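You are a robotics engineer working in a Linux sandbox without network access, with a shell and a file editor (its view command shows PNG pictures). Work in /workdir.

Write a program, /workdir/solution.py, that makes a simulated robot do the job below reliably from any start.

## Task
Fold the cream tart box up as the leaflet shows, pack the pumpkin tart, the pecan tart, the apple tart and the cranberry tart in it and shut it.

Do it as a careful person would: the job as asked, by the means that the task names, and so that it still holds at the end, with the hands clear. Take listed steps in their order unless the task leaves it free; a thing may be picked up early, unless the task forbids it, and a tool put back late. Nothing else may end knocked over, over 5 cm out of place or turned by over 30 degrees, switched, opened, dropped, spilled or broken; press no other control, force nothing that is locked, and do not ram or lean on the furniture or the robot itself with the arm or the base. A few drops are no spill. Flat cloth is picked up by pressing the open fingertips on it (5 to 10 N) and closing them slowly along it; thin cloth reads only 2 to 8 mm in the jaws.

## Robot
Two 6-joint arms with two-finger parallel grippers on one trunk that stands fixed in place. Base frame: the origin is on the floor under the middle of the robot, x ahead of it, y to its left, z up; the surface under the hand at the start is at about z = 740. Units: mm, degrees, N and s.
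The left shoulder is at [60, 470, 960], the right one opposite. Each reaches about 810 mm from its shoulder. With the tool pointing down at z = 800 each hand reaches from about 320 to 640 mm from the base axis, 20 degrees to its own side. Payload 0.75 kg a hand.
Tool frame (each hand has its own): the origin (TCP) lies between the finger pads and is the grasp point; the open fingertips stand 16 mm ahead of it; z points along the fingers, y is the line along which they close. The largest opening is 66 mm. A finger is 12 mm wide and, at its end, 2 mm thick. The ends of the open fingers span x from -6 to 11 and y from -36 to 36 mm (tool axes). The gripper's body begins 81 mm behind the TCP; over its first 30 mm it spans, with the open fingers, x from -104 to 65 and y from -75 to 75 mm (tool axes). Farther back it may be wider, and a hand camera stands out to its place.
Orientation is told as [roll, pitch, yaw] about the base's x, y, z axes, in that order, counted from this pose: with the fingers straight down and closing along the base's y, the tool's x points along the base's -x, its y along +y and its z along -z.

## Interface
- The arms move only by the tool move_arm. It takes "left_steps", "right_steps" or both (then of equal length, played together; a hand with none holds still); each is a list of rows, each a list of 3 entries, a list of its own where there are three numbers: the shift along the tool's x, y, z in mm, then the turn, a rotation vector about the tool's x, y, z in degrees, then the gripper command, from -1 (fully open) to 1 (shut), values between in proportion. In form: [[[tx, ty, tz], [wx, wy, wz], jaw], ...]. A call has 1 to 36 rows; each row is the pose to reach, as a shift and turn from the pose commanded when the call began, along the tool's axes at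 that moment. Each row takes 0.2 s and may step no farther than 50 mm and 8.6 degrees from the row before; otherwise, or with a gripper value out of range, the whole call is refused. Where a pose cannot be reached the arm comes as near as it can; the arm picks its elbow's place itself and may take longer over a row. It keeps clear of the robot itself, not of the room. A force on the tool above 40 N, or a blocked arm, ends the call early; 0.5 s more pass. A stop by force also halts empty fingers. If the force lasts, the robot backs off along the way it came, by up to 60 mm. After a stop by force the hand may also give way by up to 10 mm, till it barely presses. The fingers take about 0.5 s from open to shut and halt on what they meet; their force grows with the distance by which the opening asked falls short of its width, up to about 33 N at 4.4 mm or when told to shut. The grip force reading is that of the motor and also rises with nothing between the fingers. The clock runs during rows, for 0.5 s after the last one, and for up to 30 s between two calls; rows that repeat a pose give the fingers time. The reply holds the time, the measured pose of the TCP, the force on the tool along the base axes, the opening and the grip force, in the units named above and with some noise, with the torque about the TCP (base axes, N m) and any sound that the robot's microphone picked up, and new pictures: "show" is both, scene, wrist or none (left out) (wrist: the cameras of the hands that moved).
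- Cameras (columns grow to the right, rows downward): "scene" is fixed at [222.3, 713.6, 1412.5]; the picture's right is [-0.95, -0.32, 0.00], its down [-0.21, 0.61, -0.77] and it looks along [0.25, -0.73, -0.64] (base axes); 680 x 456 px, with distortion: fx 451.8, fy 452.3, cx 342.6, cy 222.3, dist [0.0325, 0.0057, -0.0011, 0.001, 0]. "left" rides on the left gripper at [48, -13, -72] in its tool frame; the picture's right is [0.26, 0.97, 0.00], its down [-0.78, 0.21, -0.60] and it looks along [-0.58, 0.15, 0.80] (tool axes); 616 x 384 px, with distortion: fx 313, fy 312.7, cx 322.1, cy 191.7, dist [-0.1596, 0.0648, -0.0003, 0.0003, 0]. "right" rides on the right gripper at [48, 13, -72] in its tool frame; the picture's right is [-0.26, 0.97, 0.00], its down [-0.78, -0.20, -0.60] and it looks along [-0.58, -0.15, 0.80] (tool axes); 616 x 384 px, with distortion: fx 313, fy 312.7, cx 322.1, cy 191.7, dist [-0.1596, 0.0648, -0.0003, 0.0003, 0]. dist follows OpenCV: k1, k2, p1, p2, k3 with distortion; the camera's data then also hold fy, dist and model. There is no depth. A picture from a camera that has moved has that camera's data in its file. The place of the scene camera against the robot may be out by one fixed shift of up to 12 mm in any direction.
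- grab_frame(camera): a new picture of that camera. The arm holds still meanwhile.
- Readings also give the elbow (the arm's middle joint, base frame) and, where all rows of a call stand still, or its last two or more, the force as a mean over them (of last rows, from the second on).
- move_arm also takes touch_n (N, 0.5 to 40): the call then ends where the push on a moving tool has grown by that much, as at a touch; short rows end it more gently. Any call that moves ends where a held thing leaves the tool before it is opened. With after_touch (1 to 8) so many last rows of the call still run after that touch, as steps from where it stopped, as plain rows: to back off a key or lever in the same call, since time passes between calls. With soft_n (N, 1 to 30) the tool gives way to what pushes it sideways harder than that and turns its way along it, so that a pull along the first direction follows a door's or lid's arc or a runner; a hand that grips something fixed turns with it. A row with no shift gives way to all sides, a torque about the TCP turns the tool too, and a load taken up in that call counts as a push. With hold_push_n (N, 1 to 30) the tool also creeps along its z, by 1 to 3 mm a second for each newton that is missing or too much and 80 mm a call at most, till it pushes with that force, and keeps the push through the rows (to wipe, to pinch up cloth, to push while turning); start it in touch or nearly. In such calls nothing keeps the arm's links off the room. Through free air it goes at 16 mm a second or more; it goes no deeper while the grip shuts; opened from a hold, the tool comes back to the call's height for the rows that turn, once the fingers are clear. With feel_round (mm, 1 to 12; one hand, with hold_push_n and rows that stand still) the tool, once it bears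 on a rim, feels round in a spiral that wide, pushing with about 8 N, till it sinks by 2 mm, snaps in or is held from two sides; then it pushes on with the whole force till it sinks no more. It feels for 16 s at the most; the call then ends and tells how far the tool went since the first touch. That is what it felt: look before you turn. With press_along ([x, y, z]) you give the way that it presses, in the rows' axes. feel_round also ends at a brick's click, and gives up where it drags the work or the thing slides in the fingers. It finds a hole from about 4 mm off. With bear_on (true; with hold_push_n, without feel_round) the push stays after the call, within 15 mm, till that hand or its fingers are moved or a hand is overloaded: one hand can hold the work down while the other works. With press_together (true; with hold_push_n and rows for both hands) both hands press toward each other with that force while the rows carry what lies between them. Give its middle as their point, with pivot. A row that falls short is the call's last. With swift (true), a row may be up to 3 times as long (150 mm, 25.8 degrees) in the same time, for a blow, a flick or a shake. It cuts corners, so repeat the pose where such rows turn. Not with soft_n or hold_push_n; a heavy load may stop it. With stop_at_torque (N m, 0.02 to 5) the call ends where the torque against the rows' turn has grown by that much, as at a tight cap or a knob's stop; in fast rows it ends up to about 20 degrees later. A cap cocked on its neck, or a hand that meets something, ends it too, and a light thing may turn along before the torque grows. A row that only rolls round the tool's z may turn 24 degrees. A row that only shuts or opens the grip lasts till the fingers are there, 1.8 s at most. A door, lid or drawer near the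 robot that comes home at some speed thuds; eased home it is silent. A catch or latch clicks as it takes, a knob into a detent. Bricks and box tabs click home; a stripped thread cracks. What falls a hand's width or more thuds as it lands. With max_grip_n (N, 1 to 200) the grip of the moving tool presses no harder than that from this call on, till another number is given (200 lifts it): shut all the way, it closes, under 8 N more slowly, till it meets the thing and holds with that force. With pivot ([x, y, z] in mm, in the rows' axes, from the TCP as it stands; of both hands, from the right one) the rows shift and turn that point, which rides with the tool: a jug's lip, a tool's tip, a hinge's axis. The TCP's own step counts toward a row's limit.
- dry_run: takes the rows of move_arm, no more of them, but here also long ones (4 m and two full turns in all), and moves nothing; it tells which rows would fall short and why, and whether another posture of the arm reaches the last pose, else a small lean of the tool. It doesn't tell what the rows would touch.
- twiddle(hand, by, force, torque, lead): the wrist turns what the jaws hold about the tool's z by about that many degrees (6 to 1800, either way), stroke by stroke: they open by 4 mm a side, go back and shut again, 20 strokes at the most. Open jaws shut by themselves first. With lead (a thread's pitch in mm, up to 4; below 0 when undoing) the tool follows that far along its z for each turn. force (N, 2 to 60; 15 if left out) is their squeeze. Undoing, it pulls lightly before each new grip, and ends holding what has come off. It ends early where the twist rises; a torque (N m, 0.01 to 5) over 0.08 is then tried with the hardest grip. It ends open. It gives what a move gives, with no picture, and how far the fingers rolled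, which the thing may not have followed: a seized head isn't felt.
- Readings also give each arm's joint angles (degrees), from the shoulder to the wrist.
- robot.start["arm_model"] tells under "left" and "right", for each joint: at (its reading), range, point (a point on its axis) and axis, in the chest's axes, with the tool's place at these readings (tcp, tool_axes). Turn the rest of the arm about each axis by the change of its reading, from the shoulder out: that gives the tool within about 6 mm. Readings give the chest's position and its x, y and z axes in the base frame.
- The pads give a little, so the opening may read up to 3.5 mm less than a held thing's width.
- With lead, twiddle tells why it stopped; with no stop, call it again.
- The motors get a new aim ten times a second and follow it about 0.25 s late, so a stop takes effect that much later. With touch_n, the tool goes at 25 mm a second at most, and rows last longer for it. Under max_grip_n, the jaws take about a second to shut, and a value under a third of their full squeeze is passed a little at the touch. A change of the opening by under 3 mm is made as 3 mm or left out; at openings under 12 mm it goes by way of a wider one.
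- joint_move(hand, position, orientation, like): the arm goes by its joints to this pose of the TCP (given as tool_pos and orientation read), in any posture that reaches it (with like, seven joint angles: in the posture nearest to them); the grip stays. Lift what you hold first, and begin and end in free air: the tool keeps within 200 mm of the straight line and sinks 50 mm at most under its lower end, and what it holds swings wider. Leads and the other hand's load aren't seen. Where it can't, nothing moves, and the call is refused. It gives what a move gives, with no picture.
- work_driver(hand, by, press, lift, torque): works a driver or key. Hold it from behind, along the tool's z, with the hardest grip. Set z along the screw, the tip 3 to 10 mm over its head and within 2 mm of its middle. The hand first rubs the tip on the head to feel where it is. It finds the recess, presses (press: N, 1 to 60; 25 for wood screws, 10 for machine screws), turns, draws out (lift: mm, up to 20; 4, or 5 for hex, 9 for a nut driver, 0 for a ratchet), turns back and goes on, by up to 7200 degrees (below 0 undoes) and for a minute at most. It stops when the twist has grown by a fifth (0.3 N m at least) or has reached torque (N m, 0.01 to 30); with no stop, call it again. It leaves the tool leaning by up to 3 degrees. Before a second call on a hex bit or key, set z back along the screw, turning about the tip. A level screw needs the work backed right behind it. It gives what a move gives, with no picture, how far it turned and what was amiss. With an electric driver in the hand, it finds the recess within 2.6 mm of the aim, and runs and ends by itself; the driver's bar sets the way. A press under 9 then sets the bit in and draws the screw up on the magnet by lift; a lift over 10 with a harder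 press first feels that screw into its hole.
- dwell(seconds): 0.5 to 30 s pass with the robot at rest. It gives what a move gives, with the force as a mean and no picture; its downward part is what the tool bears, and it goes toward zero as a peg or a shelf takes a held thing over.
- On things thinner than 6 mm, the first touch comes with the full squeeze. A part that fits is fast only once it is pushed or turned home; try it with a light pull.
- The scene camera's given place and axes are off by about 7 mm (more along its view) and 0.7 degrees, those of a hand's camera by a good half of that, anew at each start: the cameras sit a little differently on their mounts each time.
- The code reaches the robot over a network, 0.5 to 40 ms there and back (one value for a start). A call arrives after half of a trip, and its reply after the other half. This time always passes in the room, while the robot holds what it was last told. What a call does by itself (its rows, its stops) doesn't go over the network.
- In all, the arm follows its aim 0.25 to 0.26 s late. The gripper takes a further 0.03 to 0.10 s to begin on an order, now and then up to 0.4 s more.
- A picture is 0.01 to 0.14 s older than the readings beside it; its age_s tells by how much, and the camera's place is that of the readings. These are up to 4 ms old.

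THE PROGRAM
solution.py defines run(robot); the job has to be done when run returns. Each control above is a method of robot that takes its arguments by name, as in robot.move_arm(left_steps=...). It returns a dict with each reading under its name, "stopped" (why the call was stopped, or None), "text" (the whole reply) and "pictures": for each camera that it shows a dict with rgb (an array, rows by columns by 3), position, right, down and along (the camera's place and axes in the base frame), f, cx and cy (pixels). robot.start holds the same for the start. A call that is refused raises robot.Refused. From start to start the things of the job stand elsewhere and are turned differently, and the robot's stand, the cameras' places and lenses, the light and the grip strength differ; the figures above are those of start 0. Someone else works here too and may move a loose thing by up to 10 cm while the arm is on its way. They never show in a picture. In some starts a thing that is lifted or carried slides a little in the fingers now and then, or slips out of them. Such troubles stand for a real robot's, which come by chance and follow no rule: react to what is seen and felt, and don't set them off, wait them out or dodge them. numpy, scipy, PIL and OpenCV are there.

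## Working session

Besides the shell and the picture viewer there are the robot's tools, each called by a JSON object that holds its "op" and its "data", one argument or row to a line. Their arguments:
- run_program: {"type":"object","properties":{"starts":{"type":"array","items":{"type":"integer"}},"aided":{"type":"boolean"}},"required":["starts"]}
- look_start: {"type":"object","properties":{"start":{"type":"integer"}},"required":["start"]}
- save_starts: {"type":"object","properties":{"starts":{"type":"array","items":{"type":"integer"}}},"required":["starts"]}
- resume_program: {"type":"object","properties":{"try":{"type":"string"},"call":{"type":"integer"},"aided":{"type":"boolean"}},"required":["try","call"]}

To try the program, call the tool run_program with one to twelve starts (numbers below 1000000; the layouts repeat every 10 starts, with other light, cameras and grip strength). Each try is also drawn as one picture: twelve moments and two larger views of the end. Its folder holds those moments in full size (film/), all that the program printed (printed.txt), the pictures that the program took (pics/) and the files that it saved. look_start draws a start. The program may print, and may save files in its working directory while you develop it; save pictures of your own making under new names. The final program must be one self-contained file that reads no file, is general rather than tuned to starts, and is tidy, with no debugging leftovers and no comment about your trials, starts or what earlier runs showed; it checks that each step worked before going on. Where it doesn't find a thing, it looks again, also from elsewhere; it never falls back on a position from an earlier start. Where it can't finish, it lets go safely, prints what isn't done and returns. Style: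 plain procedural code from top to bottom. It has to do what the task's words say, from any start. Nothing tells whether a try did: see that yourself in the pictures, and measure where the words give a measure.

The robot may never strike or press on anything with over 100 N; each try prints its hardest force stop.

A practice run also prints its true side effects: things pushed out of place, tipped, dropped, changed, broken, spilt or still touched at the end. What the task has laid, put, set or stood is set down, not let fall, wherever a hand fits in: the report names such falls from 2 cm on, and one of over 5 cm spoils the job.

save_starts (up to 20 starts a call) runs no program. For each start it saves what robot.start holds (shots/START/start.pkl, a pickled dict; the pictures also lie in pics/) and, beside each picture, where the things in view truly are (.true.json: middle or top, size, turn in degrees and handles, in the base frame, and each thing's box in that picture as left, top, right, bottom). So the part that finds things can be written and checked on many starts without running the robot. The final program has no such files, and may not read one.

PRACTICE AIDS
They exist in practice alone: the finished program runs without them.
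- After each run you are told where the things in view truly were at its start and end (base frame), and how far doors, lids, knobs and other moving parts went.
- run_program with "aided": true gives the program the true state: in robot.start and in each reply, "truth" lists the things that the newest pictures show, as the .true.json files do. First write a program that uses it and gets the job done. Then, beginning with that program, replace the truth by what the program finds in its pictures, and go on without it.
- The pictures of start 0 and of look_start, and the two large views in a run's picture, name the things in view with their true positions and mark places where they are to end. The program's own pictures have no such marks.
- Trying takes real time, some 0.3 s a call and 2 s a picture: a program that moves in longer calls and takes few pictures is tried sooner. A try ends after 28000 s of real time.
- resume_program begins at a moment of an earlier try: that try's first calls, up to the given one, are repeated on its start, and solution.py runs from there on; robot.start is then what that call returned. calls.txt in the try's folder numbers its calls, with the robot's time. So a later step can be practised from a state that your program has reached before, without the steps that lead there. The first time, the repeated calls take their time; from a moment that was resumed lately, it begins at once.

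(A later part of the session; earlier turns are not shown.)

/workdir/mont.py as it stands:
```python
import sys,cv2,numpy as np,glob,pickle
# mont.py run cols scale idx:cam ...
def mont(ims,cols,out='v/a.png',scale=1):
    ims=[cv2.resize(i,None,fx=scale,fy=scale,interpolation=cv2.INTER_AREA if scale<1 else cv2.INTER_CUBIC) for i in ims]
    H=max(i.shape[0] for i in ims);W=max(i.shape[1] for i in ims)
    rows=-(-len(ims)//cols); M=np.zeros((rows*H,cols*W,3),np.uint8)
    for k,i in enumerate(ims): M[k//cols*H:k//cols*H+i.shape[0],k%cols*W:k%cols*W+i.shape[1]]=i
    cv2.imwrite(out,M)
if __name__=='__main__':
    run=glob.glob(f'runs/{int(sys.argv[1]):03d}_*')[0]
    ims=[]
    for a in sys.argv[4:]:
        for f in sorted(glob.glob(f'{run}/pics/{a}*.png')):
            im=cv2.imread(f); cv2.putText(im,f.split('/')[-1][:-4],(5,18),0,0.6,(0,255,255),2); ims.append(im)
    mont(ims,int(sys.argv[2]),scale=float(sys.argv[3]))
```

```bash
cd /workdir && sed -n 1600,1720p solution.py
```

```text
    way = [(p + felt * Y, *rest) for p, *rest in way]
    go(hand, slack(way[7:8]), newtons=6)
    for more in (0, 4, 7):      # harder if the inner fingertip does not keep its stand
        stand, stroke = ((p, R, width, force - more * Z) for p, R, width, force, *_ in way[9:11])
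        go(hand, way[8:9], step=4, rest=2)
        go(hand, [stand], rest=1)
        go(hand, [stroke], step=1.5, rest=3)
        if drift() > -12:
            break
    wait(5)
    go(hand, way[11:14], step=4, newtons=6, rest=2)
    go(hand, way[14:16], step=5, degrees=3, rest=1)
    wait(2)
    go(hand, way[16:-1], step=8)
    lift_off(hand, 120)


def plan_roll(angles, *_):
    """The outer finger stands the front wall up and backs it; the inner one rolls the inner wall over the ears and down.

    That finger first presses the narrow wall top down. Then it slides toward the free edge, so that its drag keeps that strip over.
    """
    hinge, choices = hinge_frame(shape(angles), 'front wall'), []
    middle, outward = hinge[:2]
    walls = [*np.linspace(min(angles['front wall'], 50), 89, 4), 89]
    # the bend above the wall, lean, the fingertip's distance from the inner wall's hinge, push inward and down
    stages = [(112, 26, 22, 2, 7), (120, 21, 29, 1, 5), (133, 15, 32, -1, 5), (147, 8, 34, -1, 5), (160, 2, 37, -1, 4), (160, 2, 43, -1, 2)]
    for along, flip in itertools.product(LEANS, FLIPS):
        way = []
        for wall, out, width, inward in zip(walls, (14, 22, 33, 44, 44), [OPEN] * 4 + [48], (0, 2.5, 4, 4.5, 4.5)):
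            R, now = astride(hinge, out, along, flip), shape(angles, {'front wall': wall})
            way.append(spot(touching(now, 'front wall', (0, -122), R, width, flip), R, width, now, FRONT + FRONT_EARS, -inward * outward))
        way.insert(0, spot(way[0][0] + 12 * outward, *way[0][1:3], *way[0][4:]))
        for height, down in ((45, 0), (36, 15)):
            p = touching(now, 'front wall', (0, -81.5 - height), R, 23, flip)
            way.append(spot(p, R, 23, now, FRONT + FRONT_EARS, -4.5 * outward - down * Z))
        for bent, out, reach, inward, down in stages:
            top, flat = min(bent - 22, 95), (0, -138.7 - reach)
            R, now = astride(hinge, out, along, flip), shape(angles, zip(FRONT, (88, top, bent - top)))
            Q, t = now.places['inner wall']
            width = np.clip(((middle - t - Q @ [*flat, -CARD]) @ outward + 3.5) / abs(R[:, 1] @ outward), 12, OPEN)
            way.append(spot(touching(now, 'inner wall', flat, R, width, -flip), R, width, now, FRONT + FRONT_EARS, -inward * outward - down * Z))
        p = way[-1][0]
        rocked = [spot(p + (R - Q) @ fingertip(width, flip), Q, width, now, FRONT + FRONT_EARS) for Q in turn(hinge[2], [-15, 8]) @ R]
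        choices.append(option(abs(along) / 6, [raised(way[0], 130)] + way + rocked + [raised(way[-1])]))
    return task(choices, FRONT_HOLDS)


def lock_front(hand):
    """With the doubled wall in the jaws, rock it about the outer fingertip until the tabs click into the floor."""
    grip(hand, 0, rest=2, max_grip_n=200)
    _, outward, axis, _ = (frame(job.pose)[0] @ v for v in hinge_frame(shape(job.angles), 'front wall'))
    p, R = measured(hand)
    side = np.sign(R[:, 1] @ outward)
    pivot = p + R @ fingertip(opening(hand), side)
    arm[hand].p, arm[hand].R, arm[hand].force = p, R, NO_FORCE
    # each change of the squeeze has the fingers close up anew
    for newtons, out in ((33, 5), (30, 10), (33, 14), (30, 7), (33, 0), (30, -8), (20, 0), (19, 7), (20, 0)) * 2:
        Q = turn(axis, -out) @ R
        move(hand, [(pivot - Q @ fingertip(opening(hand), side), Q)], degrees=2, rest=1, max_grip_n=newtons)
        if job.clicks >= TABS:
            break
    move(hand, [(pivot - R @ fingertip(opening(hand), side), R)], degrees=2, max_grip_n=200)
    grip(hand, 35, rest=2)


def roll_front(chosen):
    hand, way = chosen.hand, chosen.way
    get_ready(chosen)
    go(hand, way[1:2], step=15)
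    go(hand, way[2:6], step=6, degrees=3)
    for _ in range(3):
        go(hand, way[6:8], step=6, degrees=3, rest=1)
        if opening(hand) > 30:
            raise Trouble('the inner wall is caught by its edge')
        go(hand, way[8:9], step=3, newtons=4, rest=3)
        more = 0.0
        for p, R, width, force, *_ in way[9:-3]:
            go(hand, [(p, R, width, force - more * Z)], step=6, degrees=3)
            more = np.clip(more + 0.8 * (measured(hand)[0] - arm[hand].p)[2], 0, 9)
        lock_front(hand)
        if job.clicks >= TABS:
            break
    lift_off(hand, back=40)


def on_front_wall(box, along, flip, by=0, press=0):
    """A waypoint at which a shut finger's flank bears on the top of the front wall."""
    R, finger = astride(hinge_frame(box, 'front wall'), 45, along, flip), finger_points(0, flip)
    flank = min(finger[finger[:, 2] == 4] @ R.T, key=lambda point: point[2])
    return spot([0, -73.8, 54.5] - flank + by, R, 0, box, FRONT, -press * Z)


def lid_holds(angles):
    """While the lid is worked on, the box is held by its floor, unless there are tarts on it."""
    if not job.packed:
        return (0, 10), (0, -20), (-25, -20), (25, -20)
    downs = [(along, on_front_wall(shape(angles), along, flip)) for along, flip in itertools.product(LEANS, FLIPS)]
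    return [option(abs(along) / 6, [raised(down), down]) for along, down in downs]


def plan_lift(angles, *_):
    """A finger slides under the flap and swings the lid up until the back wall stands."""
    hinge, start, choices = hinge_frame(shape(angles), 'back wall'), [angles[name] for name in LID], []
    stages = [(None, 56, 1), (None, 33, 1), ((4, 0, 0), 26, 1), ((12, 1, 0), 22, 1), ((25, 4, 0), 20, 1), ((40, 7, 0), 20, 1),
              ((55, 12, 0), 22, 1), ((70, 18, 0), 24, 0.9), ((82, 26, 0), 24, 0.8), ((90, 34, 0), 24, 0.8)]
    for out, along, flip in itertools.product((45, 38), LEANS, FLIPS):
        way = []
        for bends, reach, scale in stages:
            R, now, flat = astride(hinge, out * scale, along, flip), shape(angles, zip(LID, np.maximum(bends or 0, start))), (0, 286 + reach)
            p = touching(now, 'lid flap', flat, R, 40, flip) if bends else standing(R, 40, flip, np.array([*flat, np.clip(start[2] / 5 - 1, 0.5, 4)]))
            way.append(spot(p, R, 40, now, LID + WINGS))
        p, R, *rest = way[5]
        choices.append(option(abs(along) / 6 + (45 - out) / 2, [raised(way[0])] + way + [(p - 45 * R[:, 2], R, *rest)]))
    return task(choices, lid_holds(angles))


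def lift_lid(chosen):
    fold_over(chosen, 3, 3, 4, step=14)
    go(chosen.hand, chosen.way[-1:])
```

View /workdir/v/e2.png

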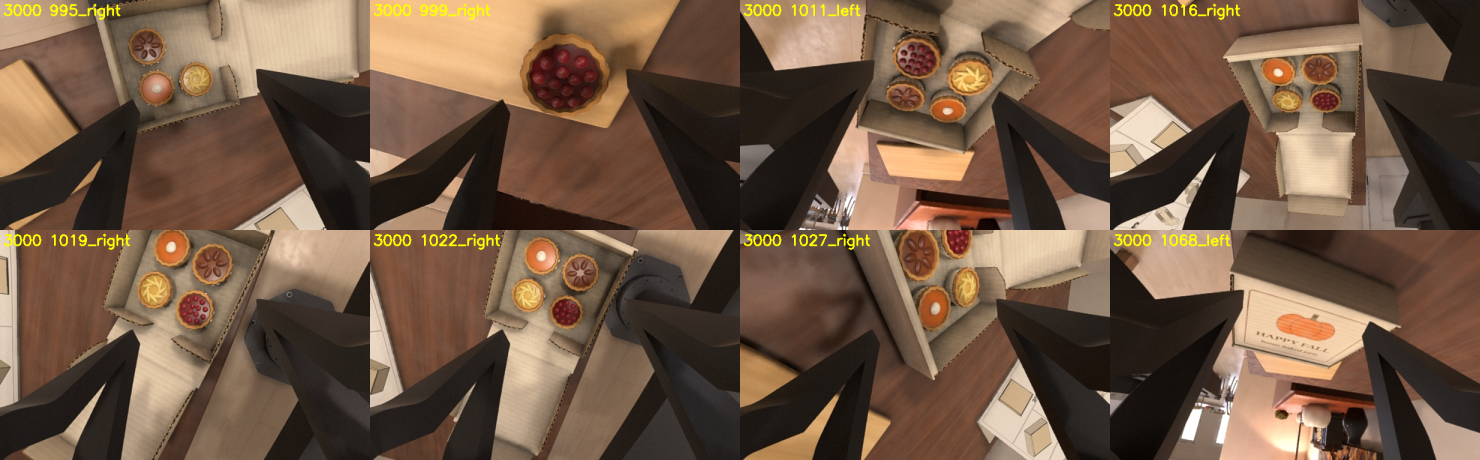

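```bash
cd /workdir && grep -n "clicks\|TABS" solution.py; for r in runs/103_*; do cmp $r/solution.py solution.py && echo "$r same; printed: $(cat $r/printed.txt | tr '\n' '|')"; done; ls runs/103_start3009/film; python - <<'E'
import glob,cv2
from mont import mont
ims=[]
for run in sorted(glob.glob('runs/103_*')):
    P=sorted(glob.glob(run+'/film/*.png'))
    im=cv2.imread(P[-1]); im=cv2.resize(im,(680,456)); cv2.putText(im,run[-4:]+' '+P[-1].split('/')[-1],(5,25),0,0.8,(0,255,255),2); ims.append(im)
mont(ims,4,out='v/e3.png',scale=0.6)
E
```

```text
197:    job.clicks += sum(line.count('click') for line in reply['text'].lower().split('\n') if 'heard' in line)
1527:TABS = 2
1660:        if job.clicks >= TABS:
1681:        if job.clicks >= TABS:
2379:    if step.act is roll_front and job.clicks >= TABS and job.angles['front wall'] > 83:
2424:    vars(job).update(robot=robot, reply=robot.start, clicks=0, looks=0, holder=None, locked=(),
runs/103_start3000 same; printed: The box is folded, packed and shut.|
runs/103_start3001 same; printed: The box is folded, packed and shut.|
runs/103_start3002 same; printed: The box is folded, packed and shut.|
runs/103_start3003 same; printed: The box is folded, packed and shut.|
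runs/103_start3004 same; printed: The box is folded, packed and shut.|
runs/103_start3005 same; printed: Trying to pack the pumpkin tart: the pumpkin tart is not where it was.|The box is folded, packed and shut.|
runs/103_start3006 same; printed: Trying to pack the pumpkin tart: the pumpkin tart is not where it was.|The box is folded, packed and shut.|
runs/103_start3007 same; printed: The box is folded, packed and shut.|
runs/103_start3008 same; printed: The box is folded, packed and shut.|
runs/103_start3009 same; printed: The box is folded, packed and shut.|
00_0s.png
01_41s.png
02_87s.png
03_160s.png
04_227s.png
05_353s.png
06_501s.png
07_723s.png
08_850s.png
09_1052s.png
10_1237s.png
11_1478s.png
```

View /workdir/runs/103_start3009/film.png

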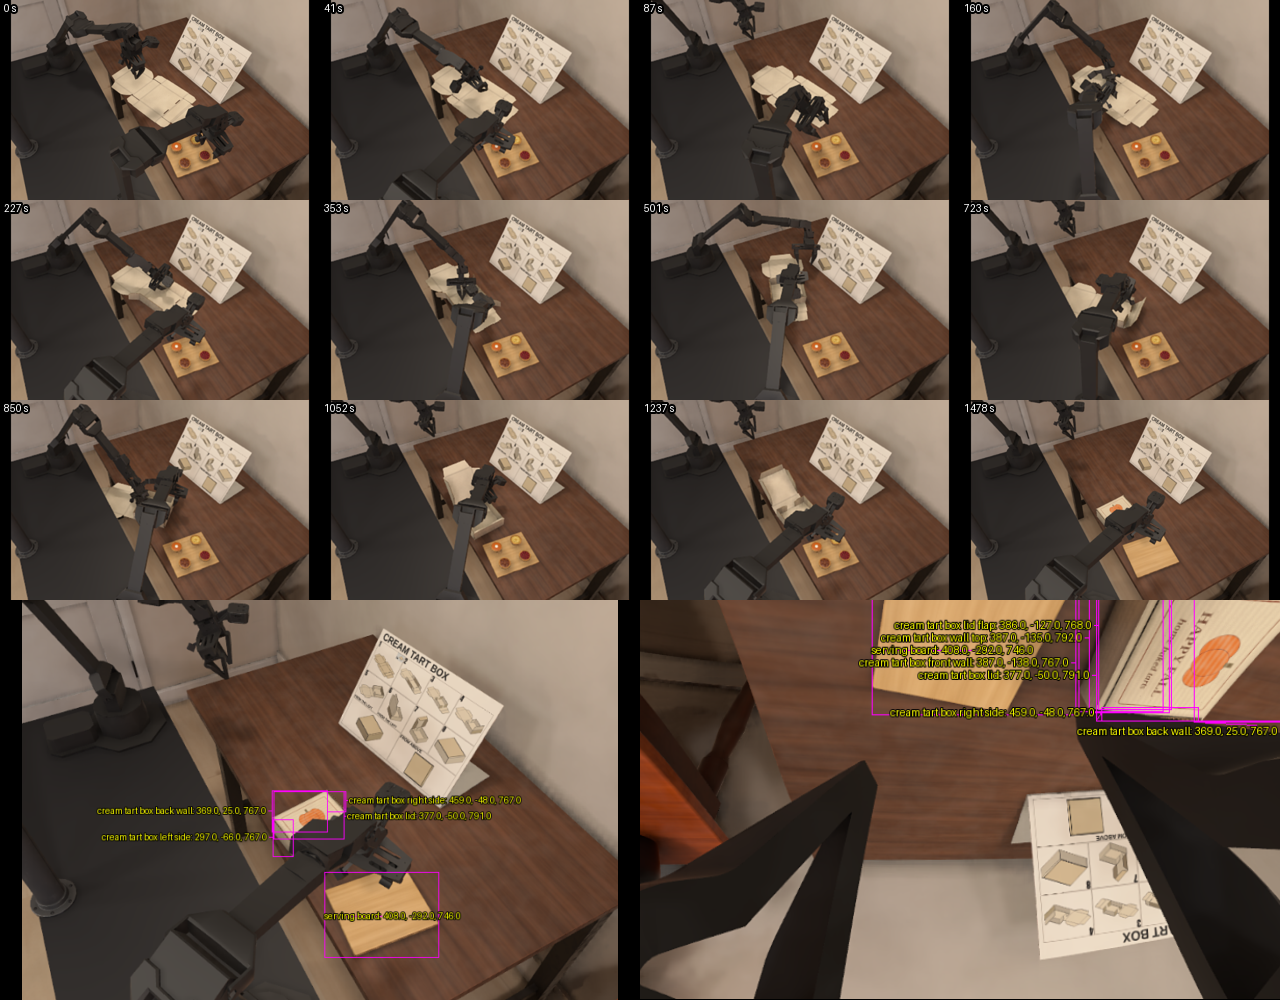

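View /workdir/v/e3.png

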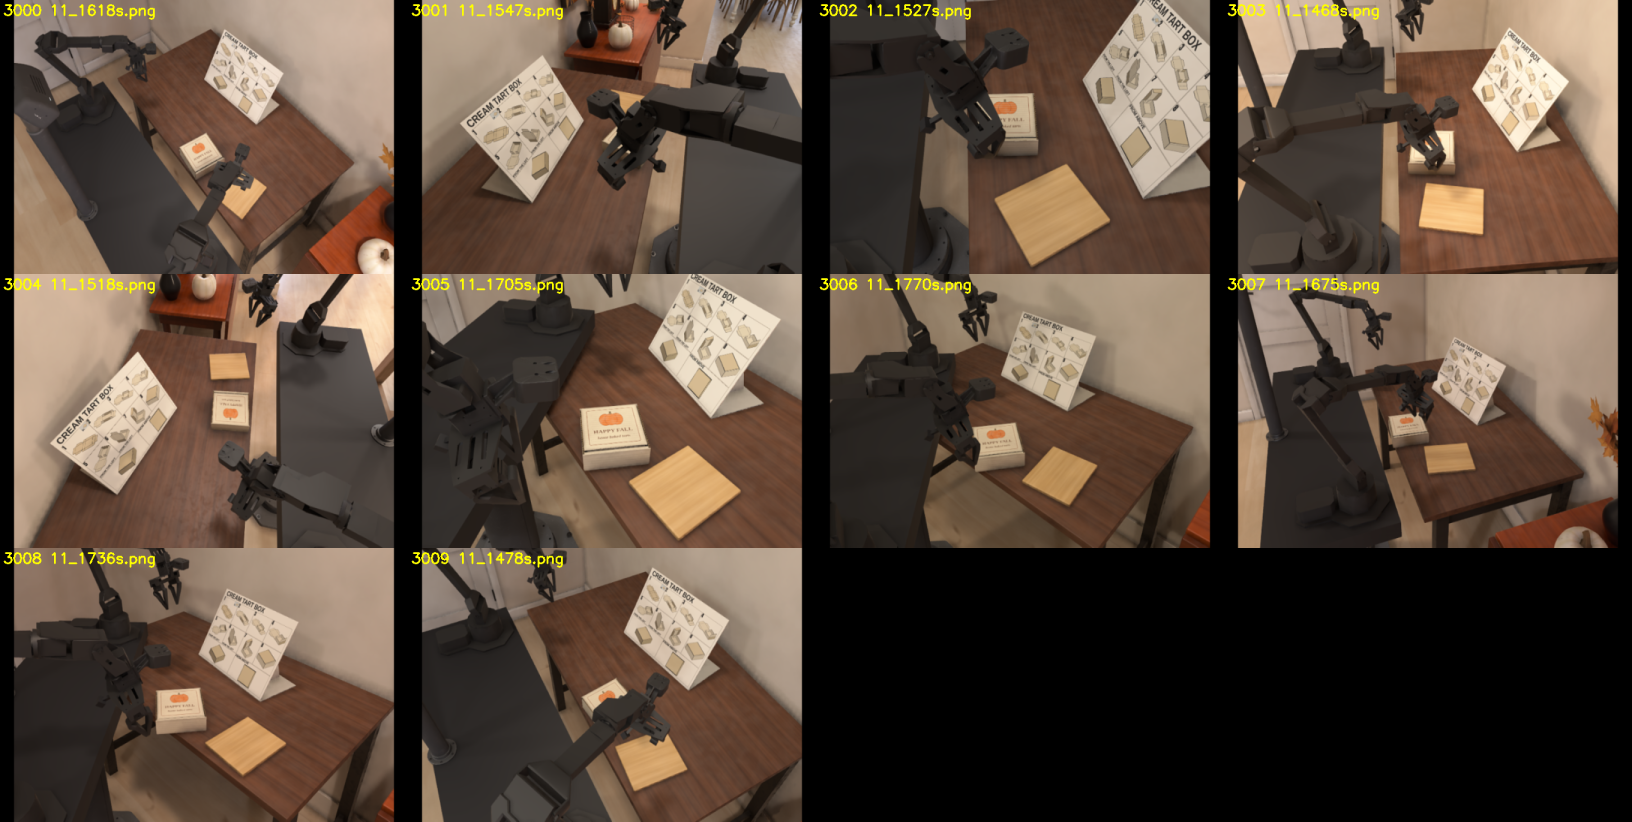

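```bash
cd /workdir && sed -n 2335,2452p solution.py; echo ------; grep -n "open(\|imwrite\|imread\|pickle\|truth\|np.save\|np.load\|TODO\|debug" solution.py; grep -n "print(" solution.py; grep -n -i "#.*\(start [0-9]\|trial\|earlier run\|tried\)" solution.py; grep -n -B22 -A12 "is not where it was" solution.py
```

```text
        steps.append(folding(wing, plan_wing, clamp_fold, 90, {**lid, 'lid flap': (-40, 0, 30), wing: (0, 93, 120)}, 168))
    steps.append(folding('lid flap', plan_flap, clamp_fold, 58, {**lid, 'back wall': (0, 17, 60), 'lid flap': (-30, 75, 100)}, 138))
    for k, kind in enumerate(FILLINGS):
        steps.append(make(f'pack the {kind} tart', kind, plan_put, pack, functools.partial(is_packed, kind), {}, follows=k > 0))
    lid = {'back wall': (0, 22, 66), 'lid': (-6, 18, 60), 'lid flap': (-30, 68, 100)}
    needs = [folding(wing, plan_wing, clamp_fold, 87, {**lid, wing: (30, 93, 120)}, 168) for wing in WINGS]
    needs.append(make('set the lid and its flap right', 'lid flap', plan_flap, clamp_fold,
                      lambda: job.angles['lid flap'] > 50 and job.angles['lid'] < 26, lid, 138))
    steps.append(make('shut the lid', 'lid', plan_shut, shut, lambda: shutness() > 168,
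                      {'back wall': (10, 88, 93), 'lid': (10, 92, 98), 'lid flap': (60, 86, 100), **dict.fromkeys(WINGS, (50, 92, 110))},
                      follows=True, needs=needs))
    steps.append(make('press the lid home', 'lid', plan_press, press, lambda: shutness() > max(179 - 3 * len(pressing.tried), 173),
                      {'back wall': (80, 88, 93), 'lid': (75, 92, 98)}, follows=True))
    pressing = steps[-1]
    return steps


def retreat():
    """Open the fingers and take both hands up and away."""
    for hand in sorted(HANDS, key=lambda hand: hand == job.holder):
        try:
            move(hand, [(None, None, None, NO_FORCE)], newtons=13)
            if arm[hand].width < 25 and opening(hand) > 0.8:
                grip(hand, min(opening(hand) + 15, OPEN), rest=1, max_grip_n=200)
            shift(hand, 6 * Z)
            if air(hand, joints(hand), other=False) < 25:
                lift_off(hand, 120, back=25 * (hand != job.holder))
        except (Trouble, job.robot.Refused) as trouble:
            print(f'Backing off: {trouble}.')
    job.holder = None


def check(step, finished):
    """Look at what a step has done."""
    ranges = {hinge: (low, high) for hinge, (low, _, high) in step.after.items()}
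    before, usual = dict(job.angles), {**job.angles, **{hinge: a[1] for hinge, a in step.after.items()}}
    try:
        job.angles = usual if finished else before
        look(ranges, wide=not finished)
    except Trouble:
        job.angles = before if finished else usual
        look(ranges, wide=True)
    if step.act is pack:
        look_for_tarts([step.name] if finished else list(FILLINGS))
    if step.act is roll_front and job.clicks >= TABS and job.angles['front wall'] > 83:
        job.locked = FRONT + SIDES + FRONT_EARS
        job.angles.update({hinge: usual[hinge] for hinge in job.locked})


def attempt(steps):
    """Try the first of these steps once and look at what has come of it."""
    step, finished = steps[0], False
    job.tried = step.tried
    try:
        if not step.follows or step.words not in job.suited:
            make_room(steps)
        if step.act is pack:
            pack(step.name)
        else:
            chosen = choose(step.plan(job.angles, step.name, step.top))
            step.tried.append((chosen.hand, chosen.way[1][1]))
            step.act(chosen)
        let_go()
        finished = True
    except (Trouble, job.robot.Refused) as trouble:
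        print(f'Trying to {step.words}: {trouble}.')
        retreat()
    check(step, finished)
    if step.top and finished and job.angles[step.name] > 50:
        step.top = min(step.top + 1.2 * (step.after[step.name][1] - job.angles[step.name]), 170)


def carry_out(steps):
    """Do the first of these steps, and again if the pictures show that it has not held."""
    step, job.doubted = steps[0], np.zeros(3)
    for _ in range(6):
        if step.done():
            return
        for k, need in enumerate(step.needs):
            if not need.done():
                attempt(step.needs[k:] + steps)
        attempt(steps)
    if not step.done():
        raise Trouble(f'could not {step.words}')


# ---------------------------------------------------------------- the job

def begin(robot):
    vars(job).update(robot=robot, reply=robot.start, clicks=0, looks=0, holder=None, locked=(),
                     pose=None, angles=dict.fromkeys(PANELS, 0.0), room=[PLATFORM], fixed=[PLATFORM], edge=(X, 0),
                     suited=[], packed=[], tarts={}, woods={}, cache={})
    for hand in HANDS:
        arm[hand] = SimpleNamespace(offset=np.zeros(6), shift=np.zeros(3), mount=np.zeros(6), width=OPEN)
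        take_up(hand)
    job.first_views = {camera: make_view(camera, picture) for camera, picture in robot.start['pictures'].items()}


def run(robot):
    begin(robot)
    steps = list_steps()
    try:
        survey([job.first_views['scene']])
        look_for_tarts(list(FILLINGS))
        allot_slots()
        while steps:
            carry_out(steps)
            steps.pop(0)
    except (Trouble, robot.Refused, ValueError) as trouble:
        print(f'Giving up: {trouble}. Not done: ' + '; '.join(step.words for step in steps) + '.')
        retreat()
    else:
        print('The box is folded, packed and shut.')
    for hand in HANDS:
        try:
            park(hand)
        except (Trouble, robot.Refused) as trouble:
            print(f'The {hand} arm stays where it is: {trouble}.')
------
2363:            print(f'Backing off: {trouble}.')
2400:        print(f'Trying to {step.words}: {trouble}.')
2444:        print(f'Giving up: {trouble}. Not done: ' + '; '.join(step.words for step in steps) + '.')
2447:        print('The box is folded, packed and shut.')
2452:            print(f'The {hand} arm stays where it is: {trouble}.')
1127-        part = found.sum() / (expected.sum() + 1)
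1128-        if found.sum() > 80 and part > (0.65 if len(views) < 5 else 0.52) and (shown or len(views) > 3) and unsure[:2].max() < 1:
1129-            adopt(x)
1130-            return views
1131-        wide = wide or part < 0.5
1132-        if len(views) == 5:
1133-            break
1134-    raise Trouble('the box is not where or as it should be')
1135-
1136-
1137-def glance(hand, earlier=()):
1138-    """Check from where the hand hovers that the box is still there, and correct its place a little.
1139-
1140-    Edges in deep shade may not show, so a doubt that a proper look has just settled is not raised again.
1141-    """
1142-    views, prior = [*earlier, still_photo(hand)], state()
1143-    x, _ = refine(views, prior, prior, box_spread({}, 2), (7, 4, 3))
1144-    found, expected = agreement(views[-1], x).sum(1)
1145-    if found < 0.4 * expected - 8 or np.abs(x - prior)[POSE].max() > 8:
1146-        if np.abs(job.doubted - job.pose).max() < 4:
1147-            return list(earlier)
1148-        job.doubted = job.pose
1149:        raise Trouble('the box is not where it was')
1150-    if share(views, x)[0] > 25:
1151-        job.pose = x[POSE]
1152-    return views
1153-
1154-
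1155-# ---------------------------------------------------------------- laying out a step in the box's frame
1156-
1157-ENOUGH = 18.0               # room to spare beyond this counts no more
1158-HOVER = 90.0                # height of the fingertips before and after a step
1159-
1160-
1161-def shape(angles, changes=()):
--
1985-    """How to take a tart and where and how to put it; it goes a little off its slot if the others leave too little room."""
1986-    others = [in_frame(job.pose, middle) for name, middle in job.tarts.items() if name != kind]
1987-    options = takes(kind, shape(job.angles))
1988-    for shifts in ((0,), (-4, 0, 4), (-8, 0, 8), (0, 8, 14)):
1989-        pairs = [(score - 20 * (slot != job.slots[kind]).any(), *pair) for slot in SLOTS for by in lattice(shifts, shifts)
1990-                 for score, *pair in pairings(options, slot + by * np.sign(slot), others)]
1991-        for _, hand, take, put, posture in sorted(pairs, key=lambda pair: -pair[0])[:40]:
1992-            way = carry_way(hand, take, put, posture, others)
1993-            if way:
1994-                return SimpleNamespace(hand=hand, posture=posture, take=take.way, way=way, put=put.way)
1995-    raise Trouble(f'no way into the box for the {kind} tart')
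1996-
1997-
1998-def pack(kind):
1999-    """Carry one tart from where it stands to a free slot."""
2000-    plan = plan_carry(kind)
2001-    hand = plan.hand
2002-    park(OTHER[hand])
2003-    hover(hand, plan.take, plan.posture)
2004-    go(hand, plan.take[:2], step=20)
2005-    if not rim_shows(still_photo(hand), job.tarts[kind]) and np.abs(job.doubted - job.tarts[kind]).max() > 3:
2006-        job.doubted = job.tarts[kind]
2007:        raise Trouble(f'the {kind} tart is not where it was')
2008-    go(hand, plan.take[1:], step=8, rest=1)
2009-    grip(hand, 0, rest=1, max_grip_n=4)
2010-    try:
2011-        held = opening(hand)
2012-        if not 38 < held < 58:
2013-            raise Trouble(f'the fingers missed the {kind} tart')
2014-        for way, step in ((plan.way[:1], 12), (plan.way[1:], 25), ([(plan.put[-1][0] + 8 * Z, plan.put[-1][1], 0, NO_FORCE)], 10)):
2015-            go(hand, way, step=step)
2016-            if opening(hand) < held - 8:
2017-                job.tarts[kind] = arm[hand].p
2018-                raise Trouble(f'the {kind} tart slipped out of the fingers')
2019-        shift(hand, -8.5 * Z, step=4, rest=1)
```

```bash
cd /workdir && grep -n -A3 "roll_front" solution.py | sed -n 1,40p; for s in 3005 3006; do ls runs/103_start$s/pics/*.png | sed 's/.*\///' | sort -n | tail -34 | tr '\n' ' '; echo; done; python - <<'E'
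import glob,cv2
from mont import mont
for k,run in enumerate(['runs/103_start3005','runs/103_start3006']):
    ims=[]
    P=sorted(glob.glob(run+'/pics/*.png'),key=lambda p:int(p.split('/')[-1].split('_')[0]))
    for p in P[-42:-12]:
        im=cv2.resize(cv2.imread(p),(616,384)); cv2.putText(im,run[-4:]+' '+p.split('/')[-1][:-4],(5,30),0,1,(0,255,255),2); ims.append(im)
    mont(ims,6,out=f'v/e{4+k}.png',scale=0.42)
E
```

```text
1666:def roll_front(chosen):
1667-    hand, way = chosen.hand, chosen.way
1668-    get_ready(chosen)
1669-    go(hand, way[1:2], step=15)
--
2326:    rolling = make('roll the inner wall in and lock it', 'inner wall', plan_roll, roll_front, lambda: bool(job.locked),
2327-                   {'front wall': (20, 90, 96), 'wall top': (0, 86, 90), 'inner wall': (20, 93, 185), **dict.fromkeys(SIDES, (75, 90, 96)),
2328-                    **dict.fromkeys(FRONT_EARS, (80, 90, 100)), **dict.fromkeys(BACK_EARS, (70, 89, 100))}, needs=upright + [creasing])
2329-    steps.append(rolling)
--
2379:    if step.act is roll_front and job.clicks >= TABS and job.angles['front wall'] > 83:
2380-        job.locked = FRONT + SIDES + FRONT_EARS
2381-        job.angles.update({hinge: usual[hinge] for hinge in job.locked})
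2382-
969_left.png 973_right.png 976_right.png 980_right.png 993_left.png 998_right.png 1002_left.png 1005_left.png 1009_right.png 1012_right.png 1016_right.png 1028_left.png 1033_right.png 1038_left.png 1041_left.png 1046_right.png 1059_right.png 1062_right.png 1066_left.png 1070_right.png 1074_left.png 1077_left.png 1082_right.png 1095_right.png 1099_left.png 1103_right.png 1106_right.png 1110_left.png 1113_left.png 1120_right.png 1161_right.png 1164_right.png 1169_left.png 1173_right.png 
985_left.png 989_right.png 992_right.png 995_right.png 999_right.png 1012_left.png 1017_right.png 1020_right.png 1023_right.png 1027_right.png 1039_left.png 1042_left.png 1047_right.png 1051_left.png 1055_right.png 1058_right.png 1063_right.png 1075_right.png 1079_left.png 1082_left.png 1086_right.png 1090_left.png 1093_left.png 1098_right.png 1110_left.png 1115_right.png 1118_right.png 1123_left.png 1126_left.png 1133_right.png 1173_right.png 1176_right.png 1182_left.png 1186_right.png 
```

View /workdir/v/e4.png

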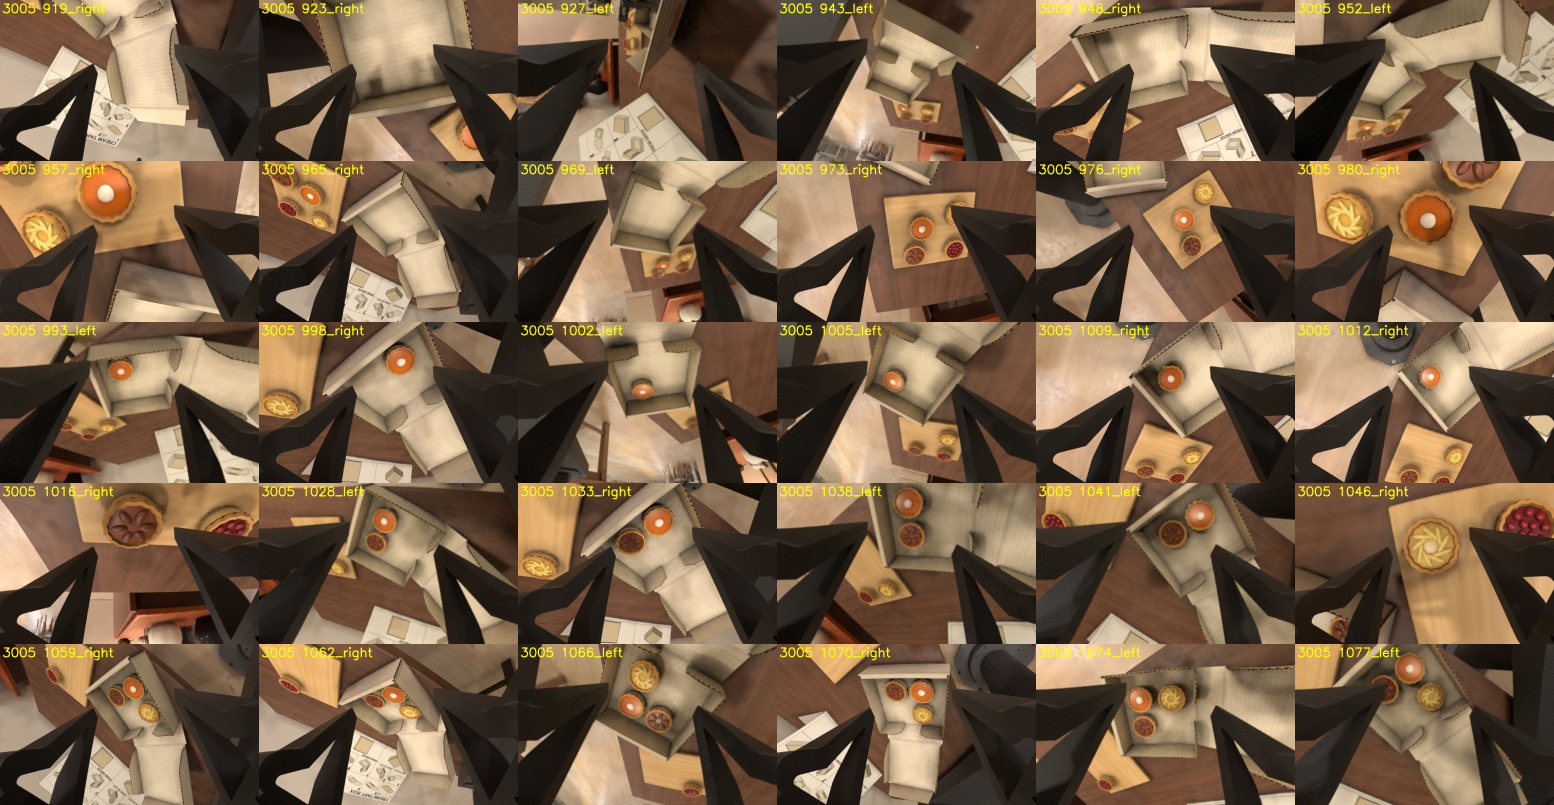

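View /workdir/v/e5.png

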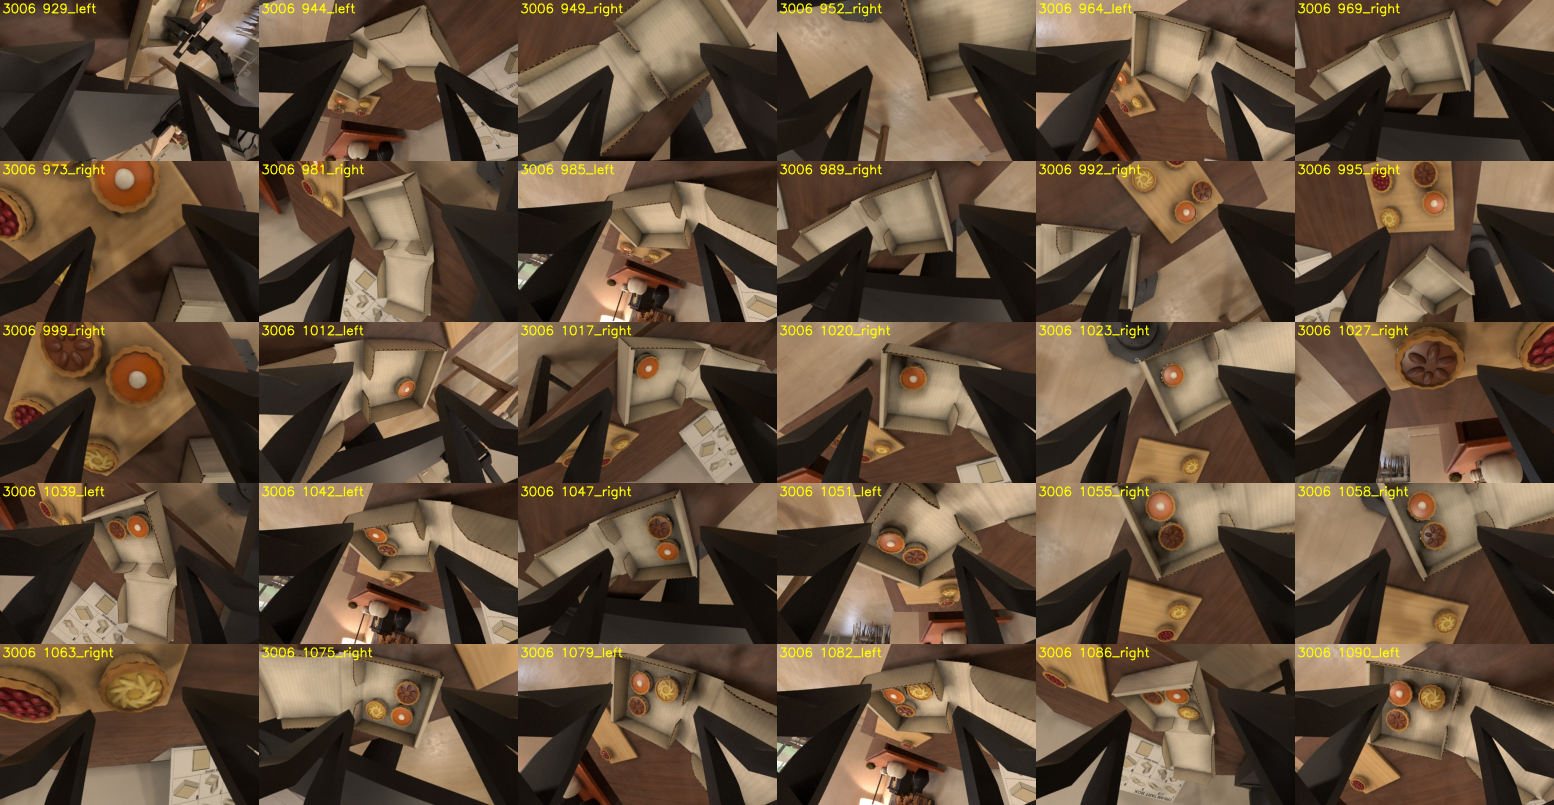

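```bash
cd /workdir && cmp solution.py runs/103_start3000/solution.py && python -m py_compile solution.py && echo "final file = tested file"
```

```text
final file = tested file
```

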